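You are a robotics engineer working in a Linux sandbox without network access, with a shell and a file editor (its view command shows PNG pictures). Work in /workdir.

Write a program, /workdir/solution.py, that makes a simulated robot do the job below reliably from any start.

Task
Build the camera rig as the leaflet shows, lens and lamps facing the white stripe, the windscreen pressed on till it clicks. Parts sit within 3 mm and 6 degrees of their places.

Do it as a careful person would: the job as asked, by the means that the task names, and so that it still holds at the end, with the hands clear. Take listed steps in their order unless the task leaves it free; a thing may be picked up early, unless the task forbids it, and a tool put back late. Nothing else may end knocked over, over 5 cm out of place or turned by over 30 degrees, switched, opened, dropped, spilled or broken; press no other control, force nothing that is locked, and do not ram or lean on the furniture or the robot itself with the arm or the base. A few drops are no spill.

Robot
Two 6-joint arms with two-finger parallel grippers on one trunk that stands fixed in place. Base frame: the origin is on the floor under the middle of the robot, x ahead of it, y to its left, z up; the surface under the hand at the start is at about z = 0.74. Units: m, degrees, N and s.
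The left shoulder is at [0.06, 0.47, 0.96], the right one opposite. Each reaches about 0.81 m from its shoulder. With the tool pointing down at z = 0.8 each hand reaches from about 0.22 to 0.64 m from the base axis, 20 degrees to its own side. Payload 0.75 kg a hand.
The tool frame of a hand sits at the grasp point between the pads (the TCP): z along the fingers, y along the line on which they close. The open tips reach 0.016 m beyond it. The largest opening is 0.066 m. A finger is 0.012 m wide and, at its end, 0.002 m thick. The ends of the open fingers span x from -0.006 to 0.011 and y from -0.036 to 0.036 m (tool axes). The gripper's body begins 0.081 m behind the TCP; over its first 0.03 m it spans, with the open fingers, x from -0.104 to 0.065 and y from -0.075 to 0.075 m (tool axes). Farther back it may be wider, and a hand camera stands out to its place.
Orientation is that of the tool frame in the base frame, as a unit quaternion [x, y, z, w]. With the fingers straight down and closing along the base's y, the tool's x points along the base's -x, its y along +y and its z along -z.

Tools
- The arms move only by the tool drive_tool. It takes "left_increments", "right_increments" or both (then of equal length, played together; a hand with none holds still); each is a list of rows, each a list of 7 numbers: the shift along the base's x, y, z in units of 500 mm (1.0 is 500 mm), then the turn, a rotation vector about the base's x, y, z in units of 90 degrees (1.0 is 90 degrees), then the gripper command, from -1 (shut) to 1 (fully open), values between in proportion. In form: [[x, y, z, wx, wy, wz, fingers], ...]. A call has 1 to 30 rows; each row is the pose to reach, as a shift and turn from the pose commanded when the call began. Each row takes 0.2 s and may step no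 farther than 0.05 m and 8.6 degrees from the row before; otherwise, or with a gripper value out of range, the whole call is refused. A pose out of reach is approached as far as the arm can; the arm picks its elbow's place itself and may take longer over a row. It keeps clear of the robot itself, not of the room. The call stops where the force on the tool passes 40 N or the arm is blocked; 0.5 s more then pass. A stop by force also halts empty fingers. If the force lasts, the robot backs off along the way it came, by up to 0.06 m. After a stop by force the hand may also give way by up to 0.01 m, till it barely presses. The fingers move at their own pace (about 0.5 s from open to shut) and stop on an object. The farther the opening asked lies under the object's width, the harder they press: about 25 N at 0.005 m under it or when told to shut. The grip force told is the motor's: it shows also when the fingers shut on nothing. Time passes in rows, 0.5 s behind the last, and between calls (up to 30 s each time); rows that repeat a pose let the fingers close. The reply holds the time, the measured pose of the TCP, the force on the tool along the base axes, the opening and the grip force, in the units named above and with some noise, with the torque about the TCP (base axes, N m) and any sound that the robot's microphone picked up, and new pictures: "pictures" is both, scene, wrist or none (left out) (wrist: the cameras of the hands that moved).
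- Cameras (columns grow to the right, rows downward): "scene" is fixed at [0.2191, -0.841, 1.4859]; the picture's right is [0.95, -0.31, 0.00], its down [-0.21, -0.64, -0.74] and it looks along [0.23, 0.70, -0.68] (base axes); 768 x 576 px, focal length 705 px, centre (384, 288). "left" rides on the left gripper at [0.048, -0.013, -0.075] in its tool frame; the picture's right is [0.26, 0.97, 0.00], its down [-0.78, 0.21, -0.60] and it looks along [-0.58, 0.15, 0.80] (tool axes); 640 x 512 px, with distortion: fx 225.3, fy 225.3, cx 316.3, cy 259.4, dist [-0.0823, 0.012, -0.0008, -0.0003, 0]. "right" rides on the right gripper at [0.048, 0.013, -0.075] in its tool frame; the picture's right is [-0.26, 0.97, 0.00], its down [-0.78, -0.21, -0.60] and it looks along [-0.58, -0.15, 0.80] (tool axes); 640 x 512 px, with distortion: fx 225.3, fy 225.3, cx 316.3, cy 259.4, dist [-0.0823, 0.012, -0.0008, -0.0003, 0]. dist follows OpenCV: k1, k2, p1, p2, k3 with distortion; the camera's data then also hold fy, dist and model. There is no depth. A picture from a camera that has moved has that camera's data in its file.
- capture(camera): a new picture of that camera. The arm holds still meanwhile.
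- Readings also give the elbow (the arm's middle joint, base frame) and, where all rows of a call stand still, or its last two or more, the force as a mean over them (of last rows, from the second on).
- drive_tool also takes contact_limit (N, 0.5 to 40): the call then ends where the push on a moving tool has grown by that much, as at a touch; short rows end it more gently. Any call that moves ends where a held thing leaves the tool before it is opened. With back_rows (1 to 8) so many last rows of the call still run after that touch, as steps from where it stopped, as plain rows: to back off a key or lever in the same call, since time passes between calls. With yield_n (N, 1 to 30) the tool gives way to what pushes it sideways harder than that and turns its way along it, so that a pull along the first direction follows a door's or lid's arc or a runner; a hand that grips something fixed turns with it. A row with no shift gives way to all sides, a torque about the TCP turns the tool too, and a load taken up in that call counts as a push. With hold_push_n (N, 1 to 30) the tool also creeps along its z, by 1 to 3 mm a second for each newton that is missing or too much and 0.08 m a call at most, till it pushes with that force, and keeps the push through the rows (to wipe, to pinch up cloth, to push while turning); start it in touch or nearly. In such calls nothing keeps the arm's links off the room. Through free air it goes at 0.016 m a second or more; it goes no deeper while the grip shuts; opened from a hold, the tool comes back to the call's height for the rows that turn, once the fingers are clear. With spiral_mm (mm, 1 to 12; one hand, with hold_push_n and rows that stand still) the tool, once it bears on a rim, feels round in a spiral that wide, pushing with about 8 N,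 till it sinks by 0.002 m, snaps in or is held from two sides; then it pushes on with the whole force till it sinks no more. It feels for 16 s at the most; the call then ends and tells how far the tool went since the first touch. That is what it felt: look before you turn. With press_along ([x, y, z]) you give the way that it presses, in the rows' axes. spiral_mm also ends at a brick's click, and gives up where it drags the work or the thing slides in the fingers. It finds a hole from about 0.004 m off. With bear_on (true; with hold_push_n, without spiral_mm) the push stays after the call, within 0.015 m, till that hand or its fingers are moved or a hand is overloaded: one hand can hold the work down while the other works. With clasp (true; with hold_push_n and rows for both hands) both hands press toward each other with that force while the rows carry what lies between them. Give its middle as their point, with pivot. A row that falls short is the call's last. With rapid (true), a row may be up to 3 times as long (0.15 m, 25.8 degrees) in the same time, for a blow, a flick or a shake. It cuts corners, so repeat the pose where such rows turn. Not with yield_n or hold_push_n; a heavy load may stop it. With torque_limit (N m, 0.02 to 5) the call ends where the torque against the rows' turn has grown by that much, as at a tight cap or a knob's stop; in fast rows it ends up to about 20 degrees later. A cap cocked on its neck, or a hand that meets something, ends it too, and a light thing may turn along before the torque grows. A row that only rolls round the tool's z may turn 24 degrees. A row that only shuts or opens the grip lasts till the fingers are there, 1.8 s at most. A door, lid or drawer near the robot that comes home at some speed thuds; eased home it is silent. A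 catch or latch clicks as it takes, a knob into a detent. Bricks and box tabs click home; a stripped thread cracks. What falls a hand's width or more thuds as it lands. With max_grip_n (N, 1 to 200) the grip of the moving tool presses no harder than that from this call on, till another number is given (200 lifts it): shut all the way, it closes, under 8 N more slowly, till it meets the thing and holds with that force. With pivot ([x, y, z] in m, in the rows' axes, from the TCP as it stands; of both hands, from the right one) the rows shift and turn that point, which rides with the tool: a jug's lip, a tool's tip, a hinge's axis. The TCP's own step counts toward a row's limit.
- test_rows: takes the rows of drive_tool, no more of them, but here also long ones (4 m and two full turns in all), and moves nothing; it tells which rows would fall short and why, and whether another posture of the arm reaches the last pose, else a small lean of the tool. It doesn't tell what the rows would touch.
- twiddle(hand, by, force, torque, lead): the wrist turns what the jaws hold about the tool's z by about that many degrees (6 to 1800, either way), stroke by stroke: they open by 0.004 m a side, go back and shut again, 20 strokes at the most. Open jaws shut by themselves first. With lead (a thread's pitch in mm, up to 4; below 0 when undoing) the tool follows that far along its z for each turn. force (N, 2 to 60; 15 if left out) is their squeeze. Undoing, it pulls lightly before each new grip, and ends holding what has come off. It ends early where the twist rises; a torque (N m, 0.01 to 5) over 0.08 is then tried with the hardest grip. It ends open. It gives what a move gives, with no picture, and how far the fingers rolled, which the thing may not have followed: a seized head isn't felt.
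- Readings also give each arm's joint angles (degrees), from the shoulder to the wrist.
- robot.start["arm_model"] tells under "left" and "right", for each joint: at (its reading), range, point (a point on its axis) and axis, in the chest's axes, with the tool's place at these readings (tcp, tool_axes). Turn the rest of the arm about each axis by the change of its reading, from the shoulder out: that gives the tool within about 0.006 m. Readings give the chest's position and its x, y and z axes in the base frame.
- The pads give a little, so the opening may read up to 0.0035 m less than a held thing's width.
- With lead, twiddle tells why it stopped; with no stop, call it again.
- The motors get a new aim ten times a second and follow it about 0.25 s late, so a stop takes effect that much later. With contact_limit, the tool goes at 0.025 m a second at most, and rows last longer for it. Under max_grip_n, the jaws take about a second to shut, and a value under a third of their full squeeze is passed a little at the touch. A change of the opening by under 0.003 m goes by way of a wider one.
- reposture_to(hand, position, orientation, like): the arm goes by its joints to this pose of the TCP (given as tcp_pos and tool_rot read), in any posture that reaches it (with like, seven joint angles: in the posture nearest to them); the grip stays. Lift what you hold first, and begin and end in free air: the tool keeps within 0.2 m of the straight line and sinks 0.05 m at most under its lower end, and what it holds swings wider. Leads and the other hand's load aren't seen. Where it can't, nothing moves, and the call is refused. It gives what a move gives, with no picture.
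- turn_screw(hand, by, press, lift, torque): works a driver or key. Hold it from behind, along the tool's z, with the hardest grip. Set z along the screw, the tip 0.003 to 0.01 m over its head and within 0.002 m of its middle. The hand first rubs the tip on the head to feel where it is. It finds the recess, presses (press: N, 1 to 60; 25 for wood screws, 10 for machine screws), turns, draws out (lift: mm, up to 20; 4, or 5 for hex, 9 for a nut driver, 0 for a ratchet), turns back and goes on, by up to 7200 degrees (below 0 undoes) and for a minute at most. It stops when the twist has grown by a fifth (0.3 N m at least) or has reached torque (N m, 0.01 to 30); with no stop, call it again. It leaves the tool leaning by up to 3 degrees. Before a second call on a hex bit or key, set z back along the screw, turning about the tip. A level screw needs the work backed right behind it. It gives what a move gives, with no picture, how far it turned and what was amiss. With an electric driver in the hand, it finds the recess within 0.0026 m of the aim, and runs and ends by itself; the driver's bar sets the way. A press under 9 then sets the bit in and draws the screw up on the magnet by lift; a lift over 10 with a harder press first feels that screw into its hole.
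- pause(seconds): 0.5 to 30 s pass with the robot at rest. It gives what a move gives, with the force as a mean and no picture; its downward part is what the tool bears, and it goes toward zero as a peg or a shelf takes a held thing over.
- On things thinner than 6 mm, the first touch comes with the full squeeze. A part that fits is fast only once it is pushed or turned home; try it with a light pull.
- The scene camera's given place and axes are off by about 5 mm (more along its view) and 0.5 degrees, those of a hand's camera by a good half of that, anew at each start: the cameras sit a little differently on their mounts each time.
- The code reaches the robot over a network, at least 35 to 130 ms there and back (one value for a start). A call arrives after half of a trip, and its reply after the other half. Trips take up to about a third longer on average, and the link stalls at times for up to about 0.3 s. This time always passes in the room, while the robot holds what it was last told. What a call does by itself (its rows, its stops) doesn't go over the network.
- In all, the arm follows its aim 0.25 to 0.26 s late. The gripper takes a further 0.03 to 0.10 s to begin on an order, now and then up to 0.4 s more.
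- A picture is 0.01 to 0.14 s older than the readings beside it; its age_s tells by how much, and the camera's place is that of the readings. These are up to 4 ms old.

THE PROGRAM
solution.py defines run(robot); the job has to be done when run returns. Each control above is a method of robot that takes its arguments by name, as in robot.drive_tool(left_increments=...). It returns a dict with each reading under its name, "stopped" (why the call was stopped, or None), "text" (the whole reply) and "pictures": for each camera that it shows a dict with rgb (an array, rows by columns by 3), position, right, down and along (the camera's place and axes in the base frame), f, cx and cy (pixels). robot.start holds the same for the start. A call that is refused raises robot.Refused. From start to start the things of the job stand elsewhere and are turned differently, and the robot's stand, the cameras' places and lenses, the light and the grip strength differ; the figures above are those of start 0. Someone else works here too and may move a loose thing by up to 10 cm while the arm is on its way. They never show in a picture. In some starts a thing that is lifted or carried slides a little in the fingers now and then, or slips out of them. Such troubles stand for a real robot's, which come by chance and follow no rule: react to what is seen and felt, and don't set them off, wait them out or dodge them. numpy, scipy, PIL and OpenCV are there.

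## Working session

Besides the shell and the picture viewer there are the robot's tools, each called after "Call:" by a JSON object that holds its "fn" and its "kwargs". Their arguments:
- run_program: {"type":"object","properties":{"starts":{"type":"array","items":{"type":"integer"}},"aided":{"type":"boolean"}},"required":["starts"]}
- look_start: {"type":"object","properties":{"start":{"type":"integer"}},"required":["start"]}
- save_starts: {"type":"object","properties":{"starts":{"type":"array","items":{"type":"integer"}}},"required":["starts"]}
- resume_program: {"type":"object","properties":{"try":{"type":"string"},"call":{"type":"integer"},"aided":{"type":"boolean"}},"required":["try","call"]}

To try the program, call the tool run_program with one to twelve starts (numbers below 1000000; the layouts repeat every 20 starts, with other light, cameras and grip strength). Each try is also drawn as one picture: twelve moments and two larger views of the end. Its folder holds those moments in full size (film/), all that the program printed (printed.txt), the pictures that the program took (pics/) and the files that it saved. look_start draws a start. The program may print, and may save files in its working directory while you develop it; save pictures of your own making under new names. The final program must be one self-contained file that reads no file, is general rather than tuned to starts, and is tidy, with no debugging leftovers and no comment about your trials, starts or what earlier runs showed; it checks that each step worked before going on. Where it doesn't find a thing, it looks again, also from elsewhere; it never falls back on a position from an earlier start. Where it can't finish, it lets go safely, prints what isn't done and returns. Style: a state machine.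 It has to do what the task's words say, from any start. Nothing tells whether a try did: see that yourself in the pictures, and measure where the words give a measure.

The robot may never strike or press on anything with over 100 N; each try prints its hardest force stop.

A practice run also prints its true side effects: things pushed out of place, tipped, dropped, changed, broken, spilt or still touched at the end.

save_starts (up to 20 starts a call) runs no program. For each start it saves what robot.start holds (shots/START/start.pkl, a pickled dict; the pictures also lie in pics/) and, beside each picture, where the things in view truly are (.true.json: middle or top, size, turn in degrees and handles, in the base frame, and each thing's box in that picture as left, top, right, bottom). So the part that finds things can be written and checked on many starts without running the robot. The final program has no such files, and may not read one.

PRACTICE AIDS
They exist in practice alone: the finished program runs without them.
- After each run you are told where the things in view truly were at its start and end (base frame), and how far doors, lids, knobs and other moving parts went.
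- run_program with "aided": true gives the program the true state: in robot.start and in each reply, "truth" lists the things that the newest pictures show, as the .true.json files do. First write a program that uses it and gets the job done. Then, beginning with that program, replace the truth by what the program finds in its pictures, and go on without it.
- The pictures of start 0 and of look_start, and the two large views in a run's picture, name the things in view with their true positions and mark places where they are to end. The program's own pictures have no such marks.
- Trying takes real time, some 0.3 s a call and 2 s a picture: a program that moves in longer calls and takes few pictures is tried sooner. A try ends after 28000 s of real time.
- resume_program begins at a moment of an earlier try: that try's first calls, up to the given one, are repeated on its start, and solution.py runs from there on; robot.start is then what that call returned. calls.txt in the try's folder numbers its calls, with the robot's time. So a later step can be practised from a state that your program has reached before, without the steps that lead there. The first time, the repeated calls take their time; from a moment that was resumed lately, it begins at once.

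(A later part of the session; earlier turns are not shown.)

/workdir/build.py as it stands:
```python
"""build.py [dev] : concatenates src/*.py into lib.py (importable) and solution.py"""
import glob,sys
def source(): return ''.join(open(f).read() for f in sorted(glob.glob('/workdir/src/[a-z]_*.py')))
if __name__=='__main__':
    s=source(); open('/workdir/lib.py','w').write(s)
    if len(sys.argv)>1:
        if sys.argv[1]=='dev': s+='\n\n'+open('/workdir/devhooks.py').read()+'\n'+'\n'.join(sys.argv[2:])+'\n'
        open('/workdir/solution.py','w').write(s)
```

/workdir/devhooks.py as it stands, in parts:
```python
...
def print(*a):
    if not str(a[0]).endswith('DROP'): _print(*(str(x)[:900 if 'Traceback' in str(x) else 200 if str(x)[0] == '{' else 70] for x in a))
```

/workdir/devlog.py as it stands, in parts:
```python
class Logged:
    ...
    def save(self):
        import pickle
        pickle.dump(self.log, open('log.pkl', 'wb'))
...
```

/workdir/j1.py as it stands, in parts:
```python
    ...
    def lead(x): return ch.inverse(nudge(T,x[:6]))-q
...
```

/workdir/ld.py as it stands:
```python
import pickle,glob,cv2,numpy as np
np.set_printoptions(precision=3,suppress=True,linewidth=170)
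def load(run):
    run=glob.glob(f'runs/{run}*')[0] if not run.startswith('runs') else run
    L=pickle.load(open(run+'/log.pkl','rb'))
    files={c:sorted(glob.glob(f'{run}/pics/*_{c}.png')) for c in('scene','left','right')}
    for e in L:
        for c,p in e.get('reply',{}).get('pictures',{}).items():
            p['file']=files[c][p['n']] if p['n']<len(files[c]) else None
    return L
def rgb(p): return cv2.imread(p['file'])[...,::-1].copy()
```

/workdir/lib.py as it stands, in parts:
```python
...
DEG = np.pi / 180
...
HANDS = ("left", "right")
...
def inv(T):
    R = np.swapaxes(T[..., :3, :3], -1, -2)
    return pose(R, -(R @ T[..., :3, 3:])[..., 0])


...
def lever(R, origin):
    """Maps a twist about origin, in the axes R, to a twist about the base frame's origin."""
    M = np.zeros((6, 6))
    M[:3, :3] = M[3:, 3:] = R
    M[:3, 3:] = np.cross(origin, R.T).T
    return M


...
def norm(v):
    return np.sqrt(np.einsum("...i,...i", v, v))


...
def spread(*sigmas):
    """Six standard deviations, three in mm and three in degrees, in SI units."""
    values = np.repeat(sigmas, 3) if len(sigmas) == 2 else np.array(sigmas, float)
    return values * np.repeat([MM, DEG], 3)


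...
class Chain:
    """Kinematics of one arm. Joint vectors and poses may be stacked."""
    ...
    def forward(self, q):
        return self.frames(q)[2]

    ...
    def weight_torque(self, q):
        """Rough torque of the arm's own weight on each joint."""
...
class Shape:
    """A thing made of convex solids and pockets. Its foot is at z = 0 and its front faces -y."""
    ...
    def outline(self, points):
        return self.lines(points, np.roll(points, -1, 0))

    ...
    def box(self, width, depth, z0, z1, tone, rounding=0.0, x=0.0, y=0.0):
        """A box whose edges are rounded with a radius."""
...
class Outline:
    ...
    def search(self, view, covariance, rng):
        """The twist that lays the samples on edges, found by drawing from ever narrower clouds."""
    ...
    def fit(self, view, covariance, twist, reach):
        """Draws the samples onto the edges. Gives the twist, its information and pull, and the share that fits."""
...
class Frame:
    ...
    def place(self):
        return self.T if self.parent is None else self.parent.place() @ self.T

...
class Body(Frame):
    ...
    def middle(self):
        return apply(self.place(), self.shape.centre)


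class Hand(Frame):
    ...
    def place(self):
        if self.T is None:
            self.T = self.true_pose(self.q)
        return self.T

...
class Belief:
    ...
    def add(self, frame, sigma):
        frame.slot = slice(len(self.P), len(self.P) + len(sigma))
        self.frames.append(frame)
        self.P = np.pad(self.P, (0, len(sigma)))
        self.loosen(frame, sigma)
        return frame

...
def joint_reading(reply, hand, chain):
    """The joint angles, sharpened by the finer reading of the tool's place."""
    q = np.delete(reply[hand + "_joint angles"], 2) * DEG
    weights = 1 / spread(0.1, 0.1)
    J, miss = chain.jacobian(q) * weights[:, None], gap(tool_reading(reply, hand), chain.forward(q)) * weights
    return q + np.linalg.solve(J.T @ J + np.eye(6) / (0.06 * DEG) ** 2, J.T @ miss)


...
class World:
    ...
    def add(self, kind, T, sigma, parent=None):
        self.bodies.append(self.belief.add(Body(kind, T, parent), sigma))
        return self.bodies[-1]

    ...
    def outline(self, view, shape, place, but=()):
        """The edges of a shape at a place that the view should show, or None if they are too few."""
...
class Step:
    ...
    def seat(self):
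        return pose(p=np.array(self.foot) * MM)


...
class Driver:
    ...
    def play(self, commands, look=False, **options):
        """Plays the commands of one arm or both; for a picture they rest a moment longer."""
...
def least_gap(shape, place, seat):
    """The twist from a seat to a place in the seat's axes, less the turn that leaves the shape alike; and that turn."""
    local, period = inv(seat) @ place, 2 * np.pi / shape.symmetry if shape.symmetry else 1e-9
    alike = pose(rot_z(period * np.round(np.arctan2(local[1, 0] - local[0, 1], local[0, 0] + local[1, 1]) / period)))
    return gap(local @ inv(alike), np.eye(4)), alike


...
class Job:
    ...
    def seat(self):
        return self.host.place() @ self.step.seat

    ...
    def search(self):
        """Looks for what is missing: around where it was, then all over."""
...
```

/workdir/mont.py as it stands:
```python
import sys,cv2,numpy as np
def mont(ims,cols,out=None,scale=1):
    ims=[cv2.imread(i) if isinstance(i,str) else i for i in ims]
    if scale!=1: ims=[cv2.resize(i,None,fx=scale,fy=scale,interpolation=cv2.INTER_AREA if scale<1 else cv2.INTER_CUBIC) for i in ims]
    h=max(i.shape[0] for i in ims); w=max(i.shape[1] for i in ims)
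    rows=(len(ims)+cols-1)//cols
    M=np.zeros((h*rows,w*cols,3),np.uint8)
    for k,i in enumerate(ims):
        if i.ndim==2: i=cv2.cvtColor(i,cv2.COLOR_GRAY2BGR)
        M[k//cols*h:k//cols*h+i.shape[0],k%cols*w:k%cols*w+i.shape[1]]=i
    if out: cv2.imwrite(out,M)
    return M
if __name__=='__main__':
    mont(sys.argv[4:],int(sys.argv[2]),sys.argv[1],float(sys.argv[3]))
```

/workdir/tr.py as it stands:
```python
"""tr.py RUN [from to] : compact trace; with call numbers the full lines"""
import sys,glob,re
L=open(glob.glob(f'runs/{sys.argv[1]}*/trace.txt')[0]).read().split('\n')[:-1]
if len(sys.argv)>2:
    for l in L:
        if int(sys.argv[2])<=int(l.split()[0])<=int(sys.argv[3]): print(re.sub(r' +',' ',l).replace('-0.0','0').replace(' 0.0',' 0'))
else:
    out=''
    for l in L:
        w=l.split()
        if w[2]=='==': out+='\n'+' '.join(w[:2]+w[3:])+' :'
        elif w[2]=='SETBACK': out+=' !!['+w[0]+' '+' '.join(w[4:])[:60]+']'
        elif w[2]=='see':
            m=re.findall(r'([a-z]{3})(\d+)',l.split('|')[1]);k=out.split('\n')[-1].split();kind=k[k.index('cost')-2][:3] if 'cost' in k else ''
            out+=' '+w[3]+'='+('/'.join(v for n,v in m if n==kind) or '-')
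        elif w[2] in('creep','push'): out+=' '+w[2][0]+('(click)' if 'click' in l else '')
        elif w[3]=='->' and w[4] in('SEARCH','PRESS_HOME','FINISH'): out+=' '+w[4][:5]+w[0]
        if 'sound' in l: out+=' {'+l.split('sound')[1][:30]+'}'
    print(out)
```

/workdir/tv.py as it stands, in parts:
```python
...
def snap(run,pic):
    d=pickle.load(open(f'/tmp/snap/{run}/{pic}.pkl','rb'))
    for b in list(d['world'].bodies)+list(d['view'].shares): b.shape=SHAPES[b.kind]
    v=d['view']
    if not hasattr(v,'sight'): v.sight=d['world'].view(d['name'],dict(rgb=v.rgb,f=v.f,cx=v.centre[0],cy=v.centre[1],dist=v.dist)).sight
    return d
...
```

```bash
cd /workdir && export OMP_NUM_THREADS=1 OPENBLAS_NUM_THREADS=1; python j6.py 014 015 016 017 018 2>&1 | cut -c1-420; python tr.py 018_start128 138 142 | cut -c1-150;  python tr.py 018_start128 185 189 | cut -c1-150; python tr.py 018_start137 153 167 | cut -c1-150; python tr.py 018_start130 144 149 | cut -c1-150
```

```text
014_start40 (x0 z55 lean20 F27) (x-2 z55 lean12 F27) |
014_start41 (x0 z57 lean21 F24) (x-0 z55 lean6 F24) | bat@409:5mm/2
014_start47 (x25 z59 lean51 F25) (x-1 z60 lean33 F24) (x1 z57 lean9 F25) (x-0 z56 lean11 F25) |
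015_start42 (x-1 z54 lean20 F33) (x2 z58 lean21 F33) (x-0 z56 lean11 F33) |
015_start44 (x-25 z60 lean52 F33) SLIP(x22 z56 lean29 F33) | cam@47:5mm/5
015_start58 (x1 z54 lean9 F22) (x0 z55 lean10 F22) | bat@305:1mm/195
016_start45 SLIP(x1 z56 lean3 F33) SLIP(x1 z54 lean1 F33) (x-26 z55 lean18 F33) | rem@58:5mm/1 pol@210:7mm/5 pol@211:6mm/1 pol@212:6mm/4 pol@215:5mm/0
016_start46 | rem@32:4mm/8
016_start48 (x22 z59 lean41 F33) (x-1 z57 lean11 F33) (x1 z55 lean2 F33) (x0 z56 lean9 F33) (x-2 z55 lean8 F33) (x3 z54 lean19 F33) |
016_start50 (x-22 z55 lean38 F33) |
016_start53 | pol@337:5mm/4 pol@371:2mm/10
016_start59 (x3 z56 lean20 F33) (x-2 z53 lean2 F32) (x7 z57 lean11 F33) |
017_start104 SLIP(x-25 z59 lean52 F33) (x22 z56 lean29 F33) (x6 z55 lean13 F33) |
017_start109 (x-6 z56 lean10 F33) (x0 z56 lean10 F33) |
017_start112 (x0 z53 lean11 F28) (x-1 z54 lean10 F28) | dri@68:1mm/7
017_start114 (x-1 z55 lean8 F29) (x-1 z58 lean12 F29) |
017_start116 (x0 z58 lean20 F21) (x-1 z56 lean7 F21) |
017_start119 (x2 z56 lean21 F33) (x-0 z53 lean2 F33) | fil@324:6mm/1
018_start121 (x-1 z57 lean21 F33) (x-1 z55 lean6 F33) |
018_start122 (x3 z56 lean20 F33) (x-0 z57 lean31 F33) |
018_start124 (x24 z55 lean38 F33) (x-25 z62 lean52 F33) |
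018_start125 (x2 z57 lean2 F25) (x-1 z57 lean1 F25) (x3 z56 lean12 F25) (x-2 z53 lean28 F25) |
018_start126 (x2 z55 lean4 F33) (x-1 z56 lean2 F33) (x-0 z57 lean7 F33) |
018_start127 (x26 z59 lean51 F29) (x1 z63 lean33 F29) (x2 z58 lean9 F29) (x-0 z57 lean11 F29) (x-2 z55 lean11 F29) |
018_start128 (x20 z58 lean51 F32) (x-2 z56 lean11 F32) (x-1 z56 lean12 F32) (x-2 z57 lean11 F32) (x-3 z52 lean38 F33) |
018_start130 (x-21 z50 lean38 F24) (x1 z61 lean31 F24) (x3 z51 lean27 F25) (x4 z50 lean27 F24) (x-2 z63 lean42 F24) | lam@147:7mm/5
018_start131 (x2 z59 lean52 F33) (x-1 z59 lean22 F32) (x1 z59 lean13 F32) |
018_start133 (x5 z51 lean48 F33) (x-4 z55 lean30 F33) (x-9 z56 lean13 F33) | pol@126:5mm/5
018_start135 (x2 z54 lean7 F33) (x-2 z49 lean10 F33) (x-8 z59 lean11 F33) |
018_start137 (x1 z57 lean49 F33) (x-3 z59 lean20 F33) (x1 z55 lean11 F33) (x-0 z56 lean8 F33) | lam@166:5mm/10
138 312 travel 7 tool -1.6 -0.9 -15.1 0.1 -0.5 -0.3 | F -1.1 0.4 2.0 w 50.2
138 312 see l36 tool -1.7 -1.1 -15.1 0.2 -0.5 -0.2 | lam80
139 314 creep 2 tool 1.0 0.3 0.5 -0.2 0 -0.2 | F -2.3 0.7 1.7 w 50.2
139 314 approach -> GRASP
140 315 grip 2 tool 1.3 0.6 1.4 -0.2 0.1 0 | F -3.5 0.9 1.7 w 35.0
141 317 travel 6 inhand -1.4 0 -1.4 0 -0.1 0 | F 0.4 -0.3 -2.6 w 25.5
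141 317 SETBACK grasp the part has slipped out
142 319 grip 2 | F 0.4 -0.5 -3.0 w 65.7
142 319 recover -> CHOOSE
142 319 choose -> SEARCH
185 429 creep 2 tool -0.3 0.8 0.2 0 -0.1 0 | F -7.1 -3.3 1.8 w 65.7
185 429 approach -> GRASP
186 431 grip 2 tool -1.2 -0.4 1.1 -0.1 -0.2 -0.2 | F -7.2 -3.5 2.3 w 55.4
187 433 travel 6 inhand 1.3 0 -1.0 0 0.2 0 | F 7.9 4.8 -5.1 w 55.4
187 433 see r32 inhand 0.4 -0.2 1.0 0.5 0.6 0.2 | pol67 lam86
187 433 grasp -> CARRY
188 436 SETBACK carry stopped in row 7 (right hand): the held thing left the tool; the commanded pose is now the measured one
189 437 grip 2 | F -0.6 -0.4 1.2 w 66.0
189 437 recover -> CHOOSE
189 437 choose -> SEARCH
153 450 creep 2 tool 0 -0.7 -1.4 0 -0.2 0.1 | F 2.1 0.4 0.7 w 50.1
153 450 approach -> GRASP
154 451 grip 2 tool -0.1 -0.9 -0.6 0.3 0 0.1 | F -1.6 0.6 4.8 w 35.1
155 453 travel 6 inhand 0.1 0 0.6 0 0 0 | F 3.1 0.3 -4.7 w 35.1
155 453 see r48 inhand -0.1 -0.2 0.3 0 0.6 -0.2 | lam87
155 453 grasp -> CARRY
156 457 SETBACK carry stopped in row 8 (right hand): the held thing left the tool; the commanded pose is now the measured one
157 458 grip 2 | F -1.8 -0.6 -1.3 w 66.0
157 458 recover -> CHOOSE
157 458 choose -> SEARCH
158 461 travel 8 | F 1.6 -0.5 1.3 w 66.0
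158 461 see r49 | 
159 465 travel 16 | F 0.7 -0.9 1.7 w 66.0
159 465 see r50 | 
159 465 search -> CHOOSE
159 465 == right lamp lamp right cost 8.0 stop lean 40>50 w 36
160 473 travel 18 tool -0.9 0.8 -55.1 -0.3 -0.4 0.4 | F 1.5 0.2 1.7 w 50.1
160 473 see r51 tool -0.4 0.5 -54.5 -0.6 -0.8 0.3 | lam87
161 476 travel 7 tool 1.6 -0.6 -11.5 0.3 0 -0.3 | F 1.2 -1.1 1.7 w 50.1
161 476 see r52 tool 1.7 -0.7 -11.7 0.2 0.1 -0.4 | lam81
162 477 creep 2 tool -0.6 -0.4 0.2 0.1 0 0.1 | F 0 -0.9 0.8 w 50.1
162 477 approach -> GRASP
163 478 grip 2 tool -0.5 -0.5 0.5 0.1 0.1 0.2 | F 1.5 -1.5 4.2 w 35.1
164 480 travel 6 inhand 0.6 0 -0.4 0 -0.1 0 | F 5.1 -2.5 -4.3 w 35.1
164 480 see r53 inhand 0.7 0.2 -0.1 0.1 -0.1 -0.3 | lam75
164 480 grasp -> CARRY
166 490 travel 35 inhand 0 0 0 0 0 0 | F -0.2 -0.5 0.9 w 35.1
166 490 see r54 inhand 0.8 0.1 5.4 -0.3 -9.9 0.2 | lef6 bat30 lam49
166 490 SETBACK carry the part has slid in the fingers
167 492 push 1 inhand 0.8 0.1 5.4 -0.3 -9.9 0.2 | F -0.3 -0.1 -1.3 w 35.1
144 423 grip 2 tool -0.8 0.1 0.9 -0.3 0.1 -0.4 | F -0.9 3.3 7.2 w 35.4
145 425 travel 7 inhand 0.8 0 -0.8 0 -0.1 0 | F 0.9 0.8 -3.3 w 35.4
145 425 see r32 inhand 0.6 -0.1 -0.6 0.3 -0.2 0.1 | ris21 lam87
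145 425 grasp -> CARRY
147 431 travel 21 miss 0.6 -2.4 41.0 -0.1 -0.2 0.6 | F 0.4 1.0 0.6 w 35.4
147 431 see r33 miss -4.8 -2.7 36.0 0 4.3 0.4 | pol83 lam80
147 431 SETBACK carry the part has slid in the fingers
148 432 push 1 miss -4.8 -2.9 35.9 -0.1 4.3 0.5 | F -0.7 -0.3 -1.8 w 35.4
149 433 travel 4 miss -4.9 -1.4 55.3 -0.4 4.1 0.1 | F 0.8 0.2 -4.2 w 35.4
149 433 recover -> CARRY
```

```bash
cd /workdir && export OMP_NUM_THREADS=1 OPENBLAS_NUM_THREADS=1; for r in 018_start124 018_start130 018_start137; do echo "## $r"; python tr.py $r 2>/dev/null | grep 'no way' | cut -c1-500; done; ls runs/018_start124/film | tail -4; python - <<'E'
import cv2,glob,numpy as np
ims=[]
for r in (124,133,130,137):
    f=sorted(glob.glob(f'runs/018_start{r}/film/*'))[-1];im=cv2.imread(f);print(f,im.shape);ims.append(cv2.resize(im,(640,480)))
cv2.imwrite('v/a.png',np.vstack([np.hstack(ims[:2]),np.hstack(ims[2:])]))
E
```

```text
## 018_start124
182 524 right lamp lamp right cost 22.2 stop lean 4>0 w 56 : r61=45 !![183 the part lies the other way round] !![184 no way to take the part] SEARC184 r62=- r63=- !![186 no way to take the part] SEARC186 r64=- r65=- !![188 no way to take the part] SEARC188 r66=- r67=- !![191 no way to take the part] SEARC191 r68=- r69=-
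193 580 right lamp lamp right cost 23.2 stop lean 13>20 w 56 : r70=43 !![194 the part lies the other way round] !![194 no way to take the part] FINIS194 !![194 GIVEN UP right filter right battery right lamp] FINIS196
## 018_start130
45 132 camera camera left cost 1.6 seats lean 10>10 w 42 : l23=75 l24=76 c l25=79 !![51 DROP] SEARC52 l26=- r6=- !![55 no way to take the part] SEARC55 r7=- l27=- !![58 no way to take the part] SEARC58 l28=- r8=- !![61 no way to take the part] SEARC61 r9=- l29=- !![64 no way to take the part] SEARC64 l30=- r10=- !![67 no way to take the part] SEARC67 r11=- l31=- !![70 no way to take the part] SEARC70 l32=- r12=- !![73 no way to take the part] FINIS73 !![73 GIVEN UP camera microphone windscreen c
## 018_start137
22 74 camera camera right cost 1.6 seats lean 10>10 w 42 : r6=78 r7=82 c r8=85 !![29 DROP] SEARC30 r9=- l13=- !![33 no way to take the part] SEARC33 l14=- r10=- !![36 no way to take the part] SEARC36 r11=- l15=- !![39 no way to take the part] SEARC39 l16=- r12=- !![42 no way to take the part] SEARC42 r13=- l17=- !![45 no way to take the part] SEARC45 l18=- r14=- !![48 no way to take the part] SEARC48 r15=- l19=- !![51 no way to take the part] FINIS51 !![51 GIVEN UP camera battery camera drive wi
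08_334s.png
09_400s.png
10_515s.png
11_595s.png
runs/018_start124/film/11_595s.png (400, 640, 3)
runs/018_start133/film/11_675s.png (400, 640, 3)
runs/018_start130/film/11_458s.png (400, 640, 3)
runs/018_start137/film/11_594s.png (400, 640, 3)
```

View /workdir/v/a.png

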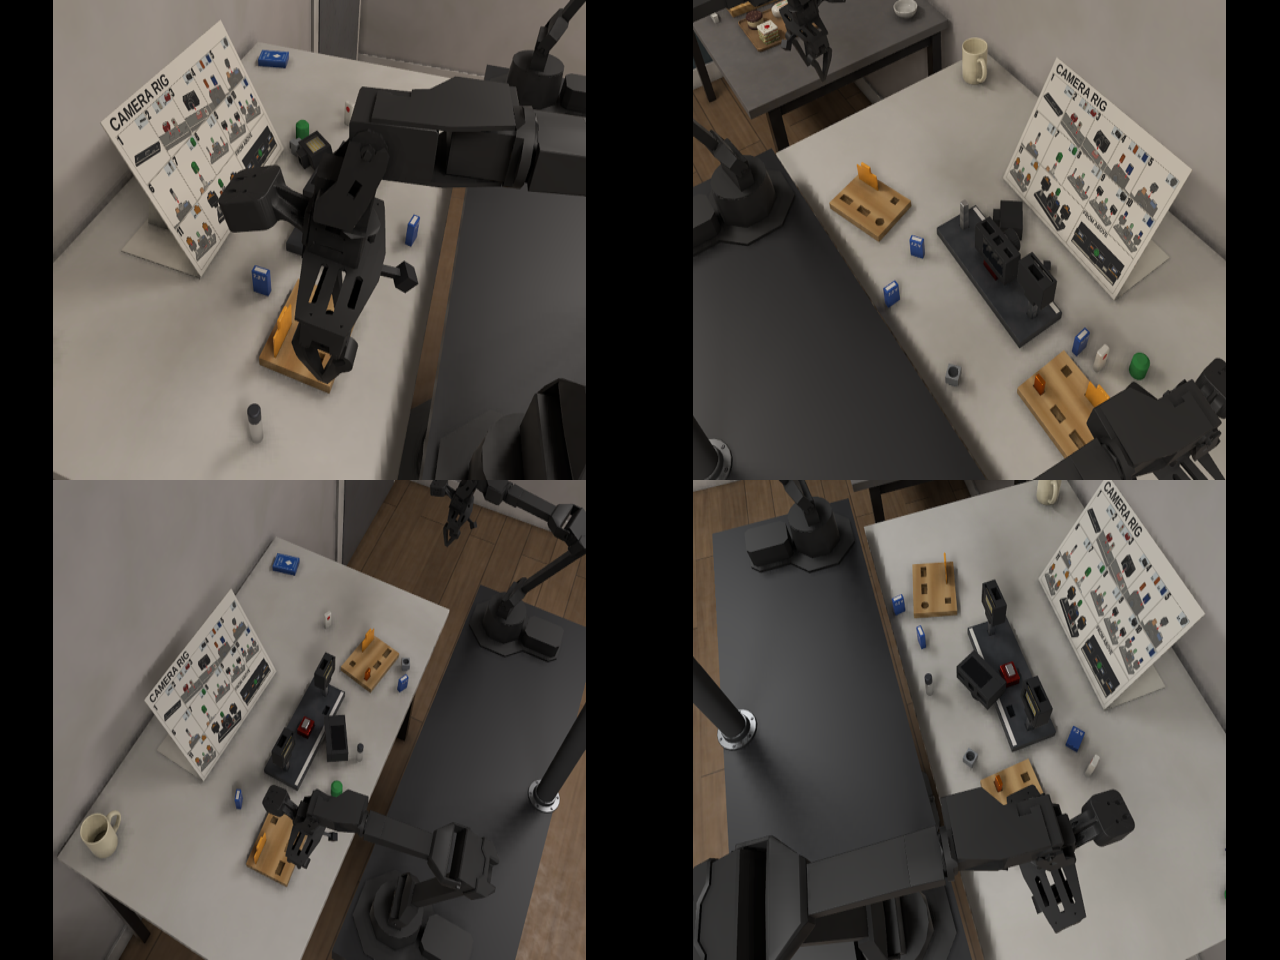

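```bash
cd /workdir && export OMP_NUM_THREADS=1 OPENBLAS_NUM_THREADS=1; cat jt.py jc.py; python jt.py 018_start121 left 97 112 2>&1 | cut -c1-200; sed -n '/^class Chain/,$p' src/a_geometry.py
```

```text
"""jt.py RUN hand from to : per call joint change, lead and play (deg)"""
from tv import *
import sys
L=load(glob.glob(f'runs/{sys.argv[1]}*')[0]);h=sys.argv[2];st=L[0]['reply']
ch=Chain(np.add(st["chest position"],st["arm_model"][h]["point"][1]),-1 if h=='left' else 1)
f=lambda v:' '.join('%5.2f'%x for x in v/DEG)
q0=None
for i in range(int(sys.argv[3])-1,int(sys.argv[4])+1):
    r=L[i]['reply'];q=joint_reading(r,h,ch)
    if q0 is not None: print(i,'dq',f(q-q0),'| lead',f(L[i]['lead'][h][0]),'|',''.join('+-0'[0 if p>1e-4 else 1 if p<-1e-4 else 2] for p in L[i]['lead'][h][1]),'dz %.1f'%((ch.forward(q)-ch.forward(q0))[2,3]*1e3),r[h+'_ft_force'])
    q0=q
print(f(q))
"""jc.py RUN hand : chained command less reading, in joints; prints where it leaves the friction band"""
from tv import *
import sys
L=load(glob.glob(f'runs/{sys.argv[1]}*')[0]);h=sys.argv[2];st=L[0]['reply']
ch=Chain(np.add(st["chest position"],st["arm_model"][h]["point"][1]),-1 if h=='left' else 1)
f=lambda v:' '.join('%5.2f'%x for x in v/DEG)
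C=pose(aimed(0,0),st[h+'_tcp_pos']);units=np.repeat([.5,np.pi/2],3);first=True
for i,e in enumerate(L[1:],1):
    rows=e['kw'].get(h+'_increments')
    if not rows or 'reply' not in e: continue
    tw=np.array(rows[-1][:6])*units;C=nudge(C,tw);q=joint_reading(e['reply'],h,ch)
    if len(rows)>5 and 'lead' in e:
        play=e['lead'][h][1];want=ch.forward(q+play);g=gap(C,want)
        print(i,len(rows),'turn %3.0f'%(norm(tw[3:])/DEG),'off',' '.join('%5.1f'%x for x in g*U),'|',f(ch.inverse(C)-q-play),'| q',' '.join('%.0f'%x for x in q/DEG))
        C=want
97 dq  9.45 38.52 -66.57  1.41 30.09  9.80 | lead -0.01  0.69 -0.07  0.13  0.16 -0.00 | ++-+++ dz -3.9 [-6.6, 5.2, -1.3]
98 dq -0.37  0.57  1.70  0.06 -2.20 -0.10 | lead -0.03  0.90  0.33  0.11 -0.16  0.30 | -+++-+ dz -14.3 [0.5, -1.2, 1.3]
99 dq  0.00  0.27  0.67  0.02 -0.88  0.00 | lead -0.17  1.14 -0.31  0.33  0.30  0.16 | -+++-+ dz -6.1 [-0.8, 0.8, 1.8]
100 dq -0.03  0.45  0.02  0.10 -0.02  0.19 | lead -0.15  0.85 -0.34  0.47  0.10  0.07 | -+++-+ dz -4.7 [-6.0, 4.9, -0.7]
101 dq -0.01  0.15 -0.14  0.41 -0.25 -0.11 | lead -0.14  0.70 -0.19  0.16 -0.17 -0.23 | -+++-- dz -0.7 [-2.1, 2.2, 0.1]
102 dq -0.12 -0.01  0.05  0.03 -0.36 -0.18 | lead -0.14  0.72 -0.24  0.13  0.06 -0.34 | -+++-- dz -0.0 [0.4, -0.5, 0.3]
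103 dq  0.01 -0.09  0.31  0.06 -0.79 -0.42 | lead -0.14  0.81  0.90  0.07 -0.85 -0.04 | -+++-- dz -0.5 [0.9, -1.1, 11.7]
104 dq  0.04 -0.03  0.06 -0.13 -0.02  0.10 | lead -0.04  0.72  0.38 -0.08  0.19 -0.13 | 0++-+- dz -0.0 [0.6, -1.7, 4.9]
105 dq -0.01 -0.01  0.02 -0.08  0.13  0.00 | lead  0.01  0.01 -0.02  0.08 -0.13 -0.00 | 000000 dz -0.0 [-1.1, -0.1, -1.9]
106 dq  0.48 -0.78  1.39 -0.98 -0.72  0.70 | lead  0.10 -1.19  0.32 -0.20 -0.24  0.36 | +-+--+ dz 0.7 [8.5, -4.7, -3.1]
107 dq -0.02 -0.16  0.31 -0.49 -0.51  0.71 | lead  0.19 -0.61  0.05  0.07  0.12 -0.29 | +-+--+ dz 0.2 [7.2, -6.0, -3.6]
108 dq  0.03 -0.04  0.05 -0.04  0.08 -0.38 | lead  0.27  0.94  0.00  0.11  0.04 -0.44 | +++--- dz 0.1 [-2.4, 1.3, 1.2]
109 dq  0.19  0.03 -0.01  0.01  0.16 -0.01 | lead  0.25  0.91  0.01  0.10 -0.19 -0.01 | +++--+ dz -0.3 [-4.9, 3.7, 0.0]
110 dq  0.11  0.06  0.16 -0.39 -0.81  0.57 | lead  0.14  1.75 -0.15  0.22 -0.32 -0.06 | +++--+ dz -1.1 [-0.4, 0.5, 8.8]
111 dq -0.02 -0.01  0.52  0.01 -0.30  0.10 | lead  0.02  0.70 -0.07 -0.02  0.49 -0.14 | 0++0+- dz -2.6 [5.0, -3.5, -0.7]
112 dq -0.01  0.08 -0.01 -0.00 -0.09 -0.00 | lead  0.03  1.10  0.17 -0.19 -0.43  0.10 | 0++--+ dz -0.7 [-3.4, 2.6, 1.3]
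38.32 50.51 55.80 -2.60 66.89 48.99
class Chain:
    """Kinematics of one arm. Joint vectors and poses may be stacked."""

    def __init__(self, shoulder, sign):
        self.shoulder, self.sign = np.array(shoulder, float), sign

    def frames(self, q):
        """Elbow, wrist, tool pose and the six joint axes."""
        s = self.sign
        waist = rot_z(s * q[..., 0])
        upper = waist @ rot_y(q[..., 1])
        fore = upper @ rot_y(q[..., 2])
        rolled = fore @ rot_z(s * q[..., 3])
        R = rolled @ rot_y(q[..., 4]) @ rot_z(s * q[..., 5])
        elbow = self.shoulder + upper @ UPPER_ARM
        wrist = elbow + fore[..., 2] * FOREARM
        axes = [s * waist[..., 2], waist[..., 1], waist[..., 1], s * fore[..., 2], rolled[..., 1], s * R[..., 2]]
        return elbow, wrist, pose(R, wrist + R[..., 2] * HAND_LENGTH), np.stack(axes, -2)

    def forward(self, q):
        return self.frames(q)[2]

    def pivots(self, elbow, wrist):
        return np.stack(np.broadcast_arrays(self.shoulder, self.shoulder, elbow, wrist, wrist, wrist), -2)

    def jacobian(self, q, point=None):
        """Twist per joint, about the TCP or another point that rides with the tool."""
        elbow, wrist, T, axes = self.frames(q)
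        point = T[:3, 3] if point is None else point
        return np.r_[np.cross(axes, point - self.pivots(elbow, wrist)).T, axes.T]

    def weight_torque(self, q):
        """Rough torque of the arm's own weight on each joint."""
        elbow, wrist, T, axes = self.frames(q)
        links = ((0.8, (self.shoulder + elbow) / 2, 2), (0.7, (elbow + wrist) / 2, 3),
                 (1.0, wrist + T[..., :3, :3] @ [-0.01, 0, 0.09], 6))
        pivots, sideways = self.pivots(elbow, wrist), np.cross(axes, UP)
        return sum(9.81 * mass * ((centre[..., None, :] - pivots) * sideways).sum(-1) * (np.arange(6) < joints)
                   for mass, centre, joints in links)

    def inverse(self, T):
        """Joint angles with the elbow up; NaN where the pose is out of reach."""
        w = T[..., :3, 3] - T[..., :3, 2] * HAND_LENGTH - self.shoulder
        upper, offset = norm(UPPER_ARM), np.arctan2(UPPER_ARM[0], UPPER_ARM[2])
        cosine = (norm(w) ** 2 - upper ** 2 - FOREARM ** 2) / (2 * upper * FOREARM)
        cosine = np.where(np.abs(cosine) <= 1, cosine, np.nan)
        bend = np.arccos(cosine)
        waist = np.arctan2(w[..., 1], w[..., 0])
        shoulder = (np.arctan2(norm(w[..., :2]), w[..., 2]) - offset
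                    - np.arctan2(FOREARM * np.sin(bend), upper + FOREARM * cosine))
        M = np.swapaxes(rot_z(waist) @ rot_y(shoulder + bend + offset), -1, -2) @ T[..., :3, :3]
        return np.stack([self.sign * waist, shoulder, bend + offset,
                         self.sign * np.arctan2(M[..., 1, 2], M[..., 0, 2]),
                         np.arccos(M[..., 2, 2].clip(-1, 1)),
                         self.sign * np.arctan2(M[..., 2, 1], -M[..., 2, 0])], -1)

    @staticmethod
    def leeway(q):
        """Smallest distance of a joint from its limit or from a singular posture."""
        return np.nan_to_num(np.minimum(q - JOINT_LOW, JOINT_HIGH - q).min(-1), nan=-1.0)
```

```bash
cd /workdir && export OMP_NUM_THREADS=1 OPENBLAS_NUM_THREADS=1; cat > j8.py <<'E'
"""j8.py RUNS : shortfall of joints that turn round in short free moves"""
from tv import *
import sys
rows=[]
for run in sorted(sum((glob.glob('runs/%s*'%a) for a in sys.argv[1:]),[])):
    if not os.path.exists(run+'/trace.txt'): continue
    L=pickle.load(open(run+'/log.pkl','rb'));st=L[0]['reply'];what={}
    for l in open(run+'/trace.txt'):
        w=l.split()
        if w[2] in('travel','creep','slide','push','grip'): what[int(w[0])]=(w[2],int(w[3]),w[4],float(w[-1]))
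    for h in HANDS:
        ch=Chain(np.add(st["chest position"],st["arm_model"][h]["point"][1]),-1 if h=='left' else 1)
        for i in range(2,len(L)):
            e,p=L[i],L[i-1]
            if i not in what or i-1 not in what or h+'_increments' not in e['kw'] or h+'_increments' not in p['kw'] or 'lead' not in e or 'lead' not in p: continue
            if what[i][0]!='travel' or what[i-1][0]!='travel' or what[i][1]>12: continue
            q,q0=joint_reading(e['reply'],h,ch),joint_reading(p['reply'],h,ch);lead,play=e['lead'][h];play0=p['lead'][h][1]
            if norm(ch.forward(q)[:3,3]-ch.forward(q0)[:3,3])>.07: continue
            tq=ch.weight_torque(q)
            for j in range(6): rows.append((int(run[5:8])*1000+int(run.split('start')[1]),h=='left',j,play[j]*play0[j]<0,np.sign(play[j]),(lead[j]-play[j])*np.sign(play[j])/DEG,abs(tq[j]),abs(q[j]-q0[j])/DEG,abs(tq[1])))
R=np.array(rows,float);np.save('/tmp/j8.npy',R)
for j in range(6):
    for rev in (1,0):
        S=R[(R[:,2]==j)&(R[:,3]==rev)&(R[:,7]>.3)]
        for sg in (1,-1):
            s=S[S[:,4]==sg]
            if len(s)<8: continue
            A=np.c_[np.ones(len(s)),s[:,8]-6];c=np.linalg.lstsq(A,s[:,5],rcond=None)[0]
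            print('j%d rev%d sg%+d n%d mean %.2f sd %.2f | at6Nm %.2f slope %.3f res %.2f'%(j+1,rev,sg,len(s),s[:,5].mean(),s[:,5].std(),*c,(s[:,5]-A@c).std()))
print(np.percentile(R[:,8],[5,50,95]))
E
python j8.py 014 015 016 017 018
```

```text
Traceback (most recent call last):
  File "/workdir/j8.py", line 10, in <module>
    if w[2] in('travel','creep','slide','push','grip'): what[int(w[0])]=(w[2],int(w[3]),w[4],float(w[-1]))
                                                                                             ~~~~~^^^^^^^
ValueError: could not convert string to float: 'snap'
```

```bash
cd /workdir && export OMP_NUM_THREADS=1 OPENBLAS_NUM_THREADS=1; sed -i 's/,w\[4\],float(w\[-1\]))/,w[4])/' j8.py; python j8.py 014 015 016 017 018
```

```text
j1 rev1 sg+1 n96 mean -0.13 sd 0.16 | at6Nm -0.01 slope -0.050 res 0.14
j1 rev1 sg-1 n207 mean -0.15 sd 0.16 | at6Nm -0.14 slope -0.005 res 0.16
j1 rev0 sg+1 n129 mean 0.01 sd 0.14 | at6Nm -0.00 slope 0.008 res 0.14
j1 rev0 sg-1 n44 mean 0.02 sd 0.14 | at6Nm 0.00 slope 0.007 res 0.14
j2 rev1 sg+1 n93 mean 0.02 sd 0.35 | at6Nm -0.19 slope 0.121 res 0.29
j2 rev1 sg-1 n47 mean 0.26 sd 0.36 | at6Nm -0.20 slope 0.171 res 0.28
j2 rev0 sg+1 n441 mean -0.01 sd 0.21 | at6Nm 0.05 slope -0.028 res 0.21
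j2 rev0 sg-1 n48 mean -0.04 sd 0.20 | at6Nm -0.09 slope 0.019 res 0.20
j3 rev1 sg+1 n191 mean 0.03 sd 0.40 | at6Nm 0.04 slope -0.004 res 0.40
j3 rev1 sg-1 n77 mean -0.07 sd 0.43 | at6Nm -0.08 slope 0.007 res 0.43
j3 rev0 sg+1 n234 mean 0.05 sd 0.42 | at6Nm 0.00 slope 0.023 res 0.42
j3 rev0 sg-1 n130 mean -0.09 sd 0.41 | at6Nm -0.04 slope -0.018 res 0.41
j4 rev1 sg+1 n75 mean -0.13 sd 0.30 | at6Nm -0.12 slope -0.004 res 0.30
j4 rev1 sg-1 n96 mean -0.04 sd 0.22 | at6Nm -0.15 slope 0.040 res 0.21
j4 rev0 sg+1 n166 mean -0.00 sd 0.27 | at6Nm -0.04 slope 0.020 res 0.27
j4 rev0 sg-1 n186 mean 0.02 sd 0.31 | at6Nm 0.12 slope -0.052 res 0.30
j5 rev1 sg+1 n30 mean -0.14 sd 0.26 | at6Nm -0.13 slope -0.003 res 0.26
j5 rev1 sg-1 n154 mean 0.00 sd 0.36 | at6Nm 0.06 slope -0.018 res 0.36
j5 rev0 sg+1 n26 mean -0.09 sd 0.36 | at6Nm -0.10 slope 0.005 res 0.36
j5 rev0 sg-1 n470 mean 0.08 sd 0.35 | at6Nm 0.03 slope 0.024 res 0.35
j6 rev1 sg+1 n77 mean 0.03 sd 0.37 | at6Nm -0.07 slope 0.037 res 0.36
j6 rev1 sg-1 n74 mean -0.14 sd 0.37 | at6Nm -0.29 slope 0.051 res 0.36
j6 rev0 sg+1 n229 mean 0.02 sd 0.36 | at6Nm 0.17 slope -0.076 res 0.35
j6 rev0 sg-1 n185 mean -0.04 sd 0.33 | at6Nm -0.15 slope 0.050 res 0.32
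[ 5.404  8.758 10.07 ]
```

```bash
cd /workdir && export OMP_NUM_THREADS=1 OPENBLAS_NUM_THREADS=1; cat src/d_belief.py | sed -n '60,175p'; sed -n '/def edge_samples/,/^def /p' src/b_shapes.py | head -24
```

```text
    def true_pose(self, q):
        return nudge(self.foot() @ self.chain.forward(q + self.joint_error(q)), self.errors[:6])

    def reading_for(self, T):
        """The joint readings at which the hand is truly at T; NaN where that is out of reach."""
        q = self.chain.inverse(inv(self.foot()) @ nudge(T, -self.errors[:6]))
        return q - self.joint_error(q - self.errors[12:18])

    def place(self):
        if self.T is None:
            self.T = self.true_pose(self.q)
        return self.T

    def jacobian(self, states):
        at_tcp = lever(np.eye(3), self.place()[:3, 3])
        J = np.zeros((6, states))
        joints = at_tcp @ self.chain.jacobian(self.q)
        J[:, self.slot] = np.c_[at_tcp, lever(np.eye(3), self.chain.shoulder), joints,
                                joints * self.chain.weight_torque(self.q), joints * (self.q - self.MID_POSTURE)]
        return J

    def correct(self, error):
        self.errors, self.T = self.errors + error, None


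class Belief:
    """The filter over all frames."""

    def __init__(self):
        self.frames, self.P = [], np.zeros((0, 0))

    def add(self, frame, sigma):
        frame.slot = slice(len(self.P), len(self.P) + len(sigma))
        self.frames.append(frame)
        self.P = np.pad(self.P, (0, len(sigma)))
        self.loosen(frame, sigma)
        return frame

    def remove(self, frame):
        self.P = np.delete(np.delete(self.P, frame.slot, 0), frame.slot, 1)
        self.frames.remove(frame)
        start = 0
        for other in self.frames:
            other.slot = slice(start, start + other.slot.stop - other.slot.start)
            start = other.slot.stop

    def loosen(self, frame, sigma, R=np.eye(3)):
        """Adds doubt to a frame's pose, along the axes R of its parent."""
        root = np.diag(sigma)
        root[:6] = lever(R, np.zeros(3)) @ root[:6]
        self.P[frame.slot, frame.slot] += root @ root.T

    def reset(self, frame, T, sigma):
        """Replaces all that is known of a frame's pose."""
        frame.T, self.P[frame.slot], self.P[:, frame.slot] = T, 0, 0
        self.loosen(frame, sigma)

    def attach(self, frame, parent):
        """Lets the frame ride on another from now on, where it is."""
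        J, place = frame.jacobian(len(self.P)), frame.place()
        frame.parent, frame.T = parent, place
        if parent is not None:
            J, frame.T = J - parent.jacobian(len(self.P)), inv(parent.place()) @ place
        rows = np.linalg.solve(frame.own_lever(), J)
        self.P[frame.slot] = rows @ self.P
        self.P[:, frame.slot] = self.P @ rows.T

    def snapshot(self, frame):
        """A frame that stays where the given one is now."""
        copy = self.add(Frame(np.eye(4), frame), np.zeros(6))
        self.attach(copy, None)
        return copy

    def move_hand(self, hand, q):
        """New readings: the play is the more renewed, the farther the joints have gone."""
        kept = np.exp(-norm(q - hand.q) / 0.6)
        play = slice(hand.slot.start, hand.slot.start + 6)
        self.P[play] *= kept
        self.P[:, play] *= kept
        self.P[play, play] += np.diag(Hand.PLAY ** 2) * (1 - kept ** 2)
        hand.errors[:6] *= kept
        hand.q, hand.T = q, None

    def relative(self, frame, other, point):
        """Twist of a frame against another per error state, about a point and in the other's axes."""
        J = frame.jacobian(len(self.P)) - other.jacobian(len(self.P))
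        return np.linalg.solve(lever(other.place()[:3, :3], point), J)

    def covariance(self, frame, other, point):
        A = self.relative(frame, other, point)
        return A @ self.P @ A.T

    def update(self, linearise, information, pull=np.zeros(6)):
        """Takes in a measured twist; linearise() gives what is left of it, and its Jacobian."""
        applied = np.zeros(len(self.P))
        for _ in range(4):
            residual, A = linearise()
            K = self.P @ A.T
            blend = np.linalg.inv(np.eye(6) + information @ A @ K)
            step = K @ blend @ (pull + information @ (residual + A @ applied)) - applied
            for frame in self.frames:
                if step[frame.slot].any():
                    frame.correct(step[frame.slot])
            applied += step
            if norm((A @ step)[3:]) < 1 * DEG:
                break
        self.P -= K @ blend @ information @ K.T
        self.P = (self.P + self.P.T) / 2

    def pin(self, frame, T, sigma, R=np.eye(3)):
        """Takes in that a frame's pose is T within sigma, along the axes R of its parent."""
        A = np.zeros((6, len(self.P)))
        A[:, frame.slot] = np.eye(6)
        root = lever(R, np.zeros(3)) / sigma
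        self.update(lambda: (gap(T, frame.T), A), root @ root.T)
    def edge_samples(self, eye, spacing):
        """Visible points on the edges, an angle `spacing` apart, with the edges' directions and weights."""
        edges, trust = self.edges_from(eye)
        along = edges[:, 1] - edges[:, 0]
        counts = np.ceil(norm(along) / norm(edges.mean(1) - eye) / spacing).astype(int).clip(1, 70) * (trust > 0)
        which = np.repeat(np.arange(len(edges)), counts)
        t = (np.arange(len(which)) - np.repeat(np.cumsum(counts) - counts, counts) + 0.5) / counts[which]
        points, along = edges[which, 0] + along[which] * t[:, None], unit(along)[which]
        keep = ~self.hides(eye, points) & (norm(np.cross(along, unit(points - eye))) > 0.2)
        return points[keep], along[keep], (trust / (1 + counts / 6))[which[keep]]


# Colours against the table's, as ranges of three logarithms: brightness, red over blue, green over both.
TONE_RANGES = {
    "dark": ((-9, -0.7), (-0.22, 0.15), (-0.08, 0.08)), "grey": ((-1.3, -0.2), (-0.2, -0.025), (-0.05, 0.05)),
    "white": ((-0.45, 9), (-0.2, 0.12), (-0.06, 0.06)), "pale": ((-0.8, 9), (-0.15, 0.55), (-0.06, 0.1)),
    "red": ((-9, 0), (0.15, 9), (-9, -0.11)), "blue": ((-9, 0), (-9, -0.22), (-0.3, 0.02)),
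    "green": ((-9, 0), (-0.6, 0.2), (0.18, 9)), "amber": ((-9, 0.3), (0.75, 9), (0.06, 9)),
    "orange": ((-9, 0), (0.75, 9), (-0.05, 9)), "wood": ((-1.3, 0.1), (0.25, 0.75), (0, 0.13)),
    "glass": ((-1.25, 0), (0.08, 0.55), (0, 0.2))}
TONES = tuple(TONE_RANGES)


def rack(side):
```

```bash
cd /workdir && export OMP_NUM_THREADS=1 OPENBLAS_NUM_THREADS=1; cat > u6.py <<'E'
"""u6.py : offsets of a pole's long edges in close views, with the pole put at its true height"""
from tv import *
import sys
rows=[]
for run in sorted(os.listdir('/tmp/snap')):
    for f in sorted(glob.glob(f'/tmp/snap/{run}/[lr][0-9]*.pkl')):
        s=snap(run,os.path.basename(f)[:-4]);W,v,b=s['world'],s['view'],s['part']
        if b is None or b.kind!='pole' or b not in W.bodies or v.shares.get(b,0)<.5 or b.place()[2,2]<.99: continue
        held=isinstance(b.parent,Hand);seated=not held and b.parent is not None and b.parent.kind=='base'
        if held: continue
        P=b.place().copy()
        if seated: P=b.parent.place()@s['step'].seat@least_gap(b.shape,b.place(),b.parent.place()@s['step'].seat)[1]
        out=[]
        for w,r in ((15.5,.3),(16,.3),(16,1),(16,1.5)):
            S=Shape(4).box(w,w,0,85,'pale',r);o=W.outline(v,S,P,[b])
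            if o is None: break
            R=inv(v.camera.place())[:3,:3];C=lever(R,np.zeros(3))@np.diag(spread(1.5,1.5,4,2,2,2)**2)@lever(R,np.zeros(3)).T
            tw,_,_,sh=o.fit(v,C,o.search(v,C,W.rng),2.5);out+=[(R.T@tw[:3])[2]*1e3,sh]
        else: rows.append((seated,norm(b.middle()-v.camera.place()[:3,3]),*out))
R=np.array(rows,float);np.set_printoptions(precision=2,suppress=True,linewidth=200)
for seated in (0,1):
    for lo,hi in ((0,.125),(.125,.2)):
        s=R[(R[:,0]==seated)&(R[:,1]>lo)&(R[:,1]<hi)]
        if len(s): print(seated,hi,len(s),'mean',s[:,2:].mean(0),'sd',s[:,2::2].std(0))
E
python u6.py
```

```text
0 0.125 22 mean [ 0.65  0.77 -0.81  0.78  0.15  0.78  0.75  0.78] sd [1.29 1.41 1.08 0.85]
0 0.2 24 mean [ 0.44  0.78 -1.73  0.78 -0.4   0.78  0.24  0.79] sd [1.6  1.65 1.31 1.05]
1 0.2 20 mean [ 0.99  0.86 -0.91  0.86  0.24  0.87  0.54  0.87] sd [1.94 1.78 1.68 1.05]
```

```bash
cd /workdir && export OMP_NUM_THREADS=1 OPENBLAS_NUM_THREADS=1; ls /tmp/snap; (for r in 017_start112 017_start114 017_start116; do python rp.py $r >/dev/null 2>&1; done) & (for r in 017_start119 015_start58 015_start42; do python rp.py $r >/dev/null 2>&1; done); wait; du -sh /tmp/snap; df -h /tmp | tail -1
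```

```text
016_start45
016_start46
016_start48
016_start53
016_start59
017_start104
017_start109
018_start121
018_start122
018_start125
018_start133
11G	/tmp/snap
/dev/vda        252G   14G   68G  17% /
```

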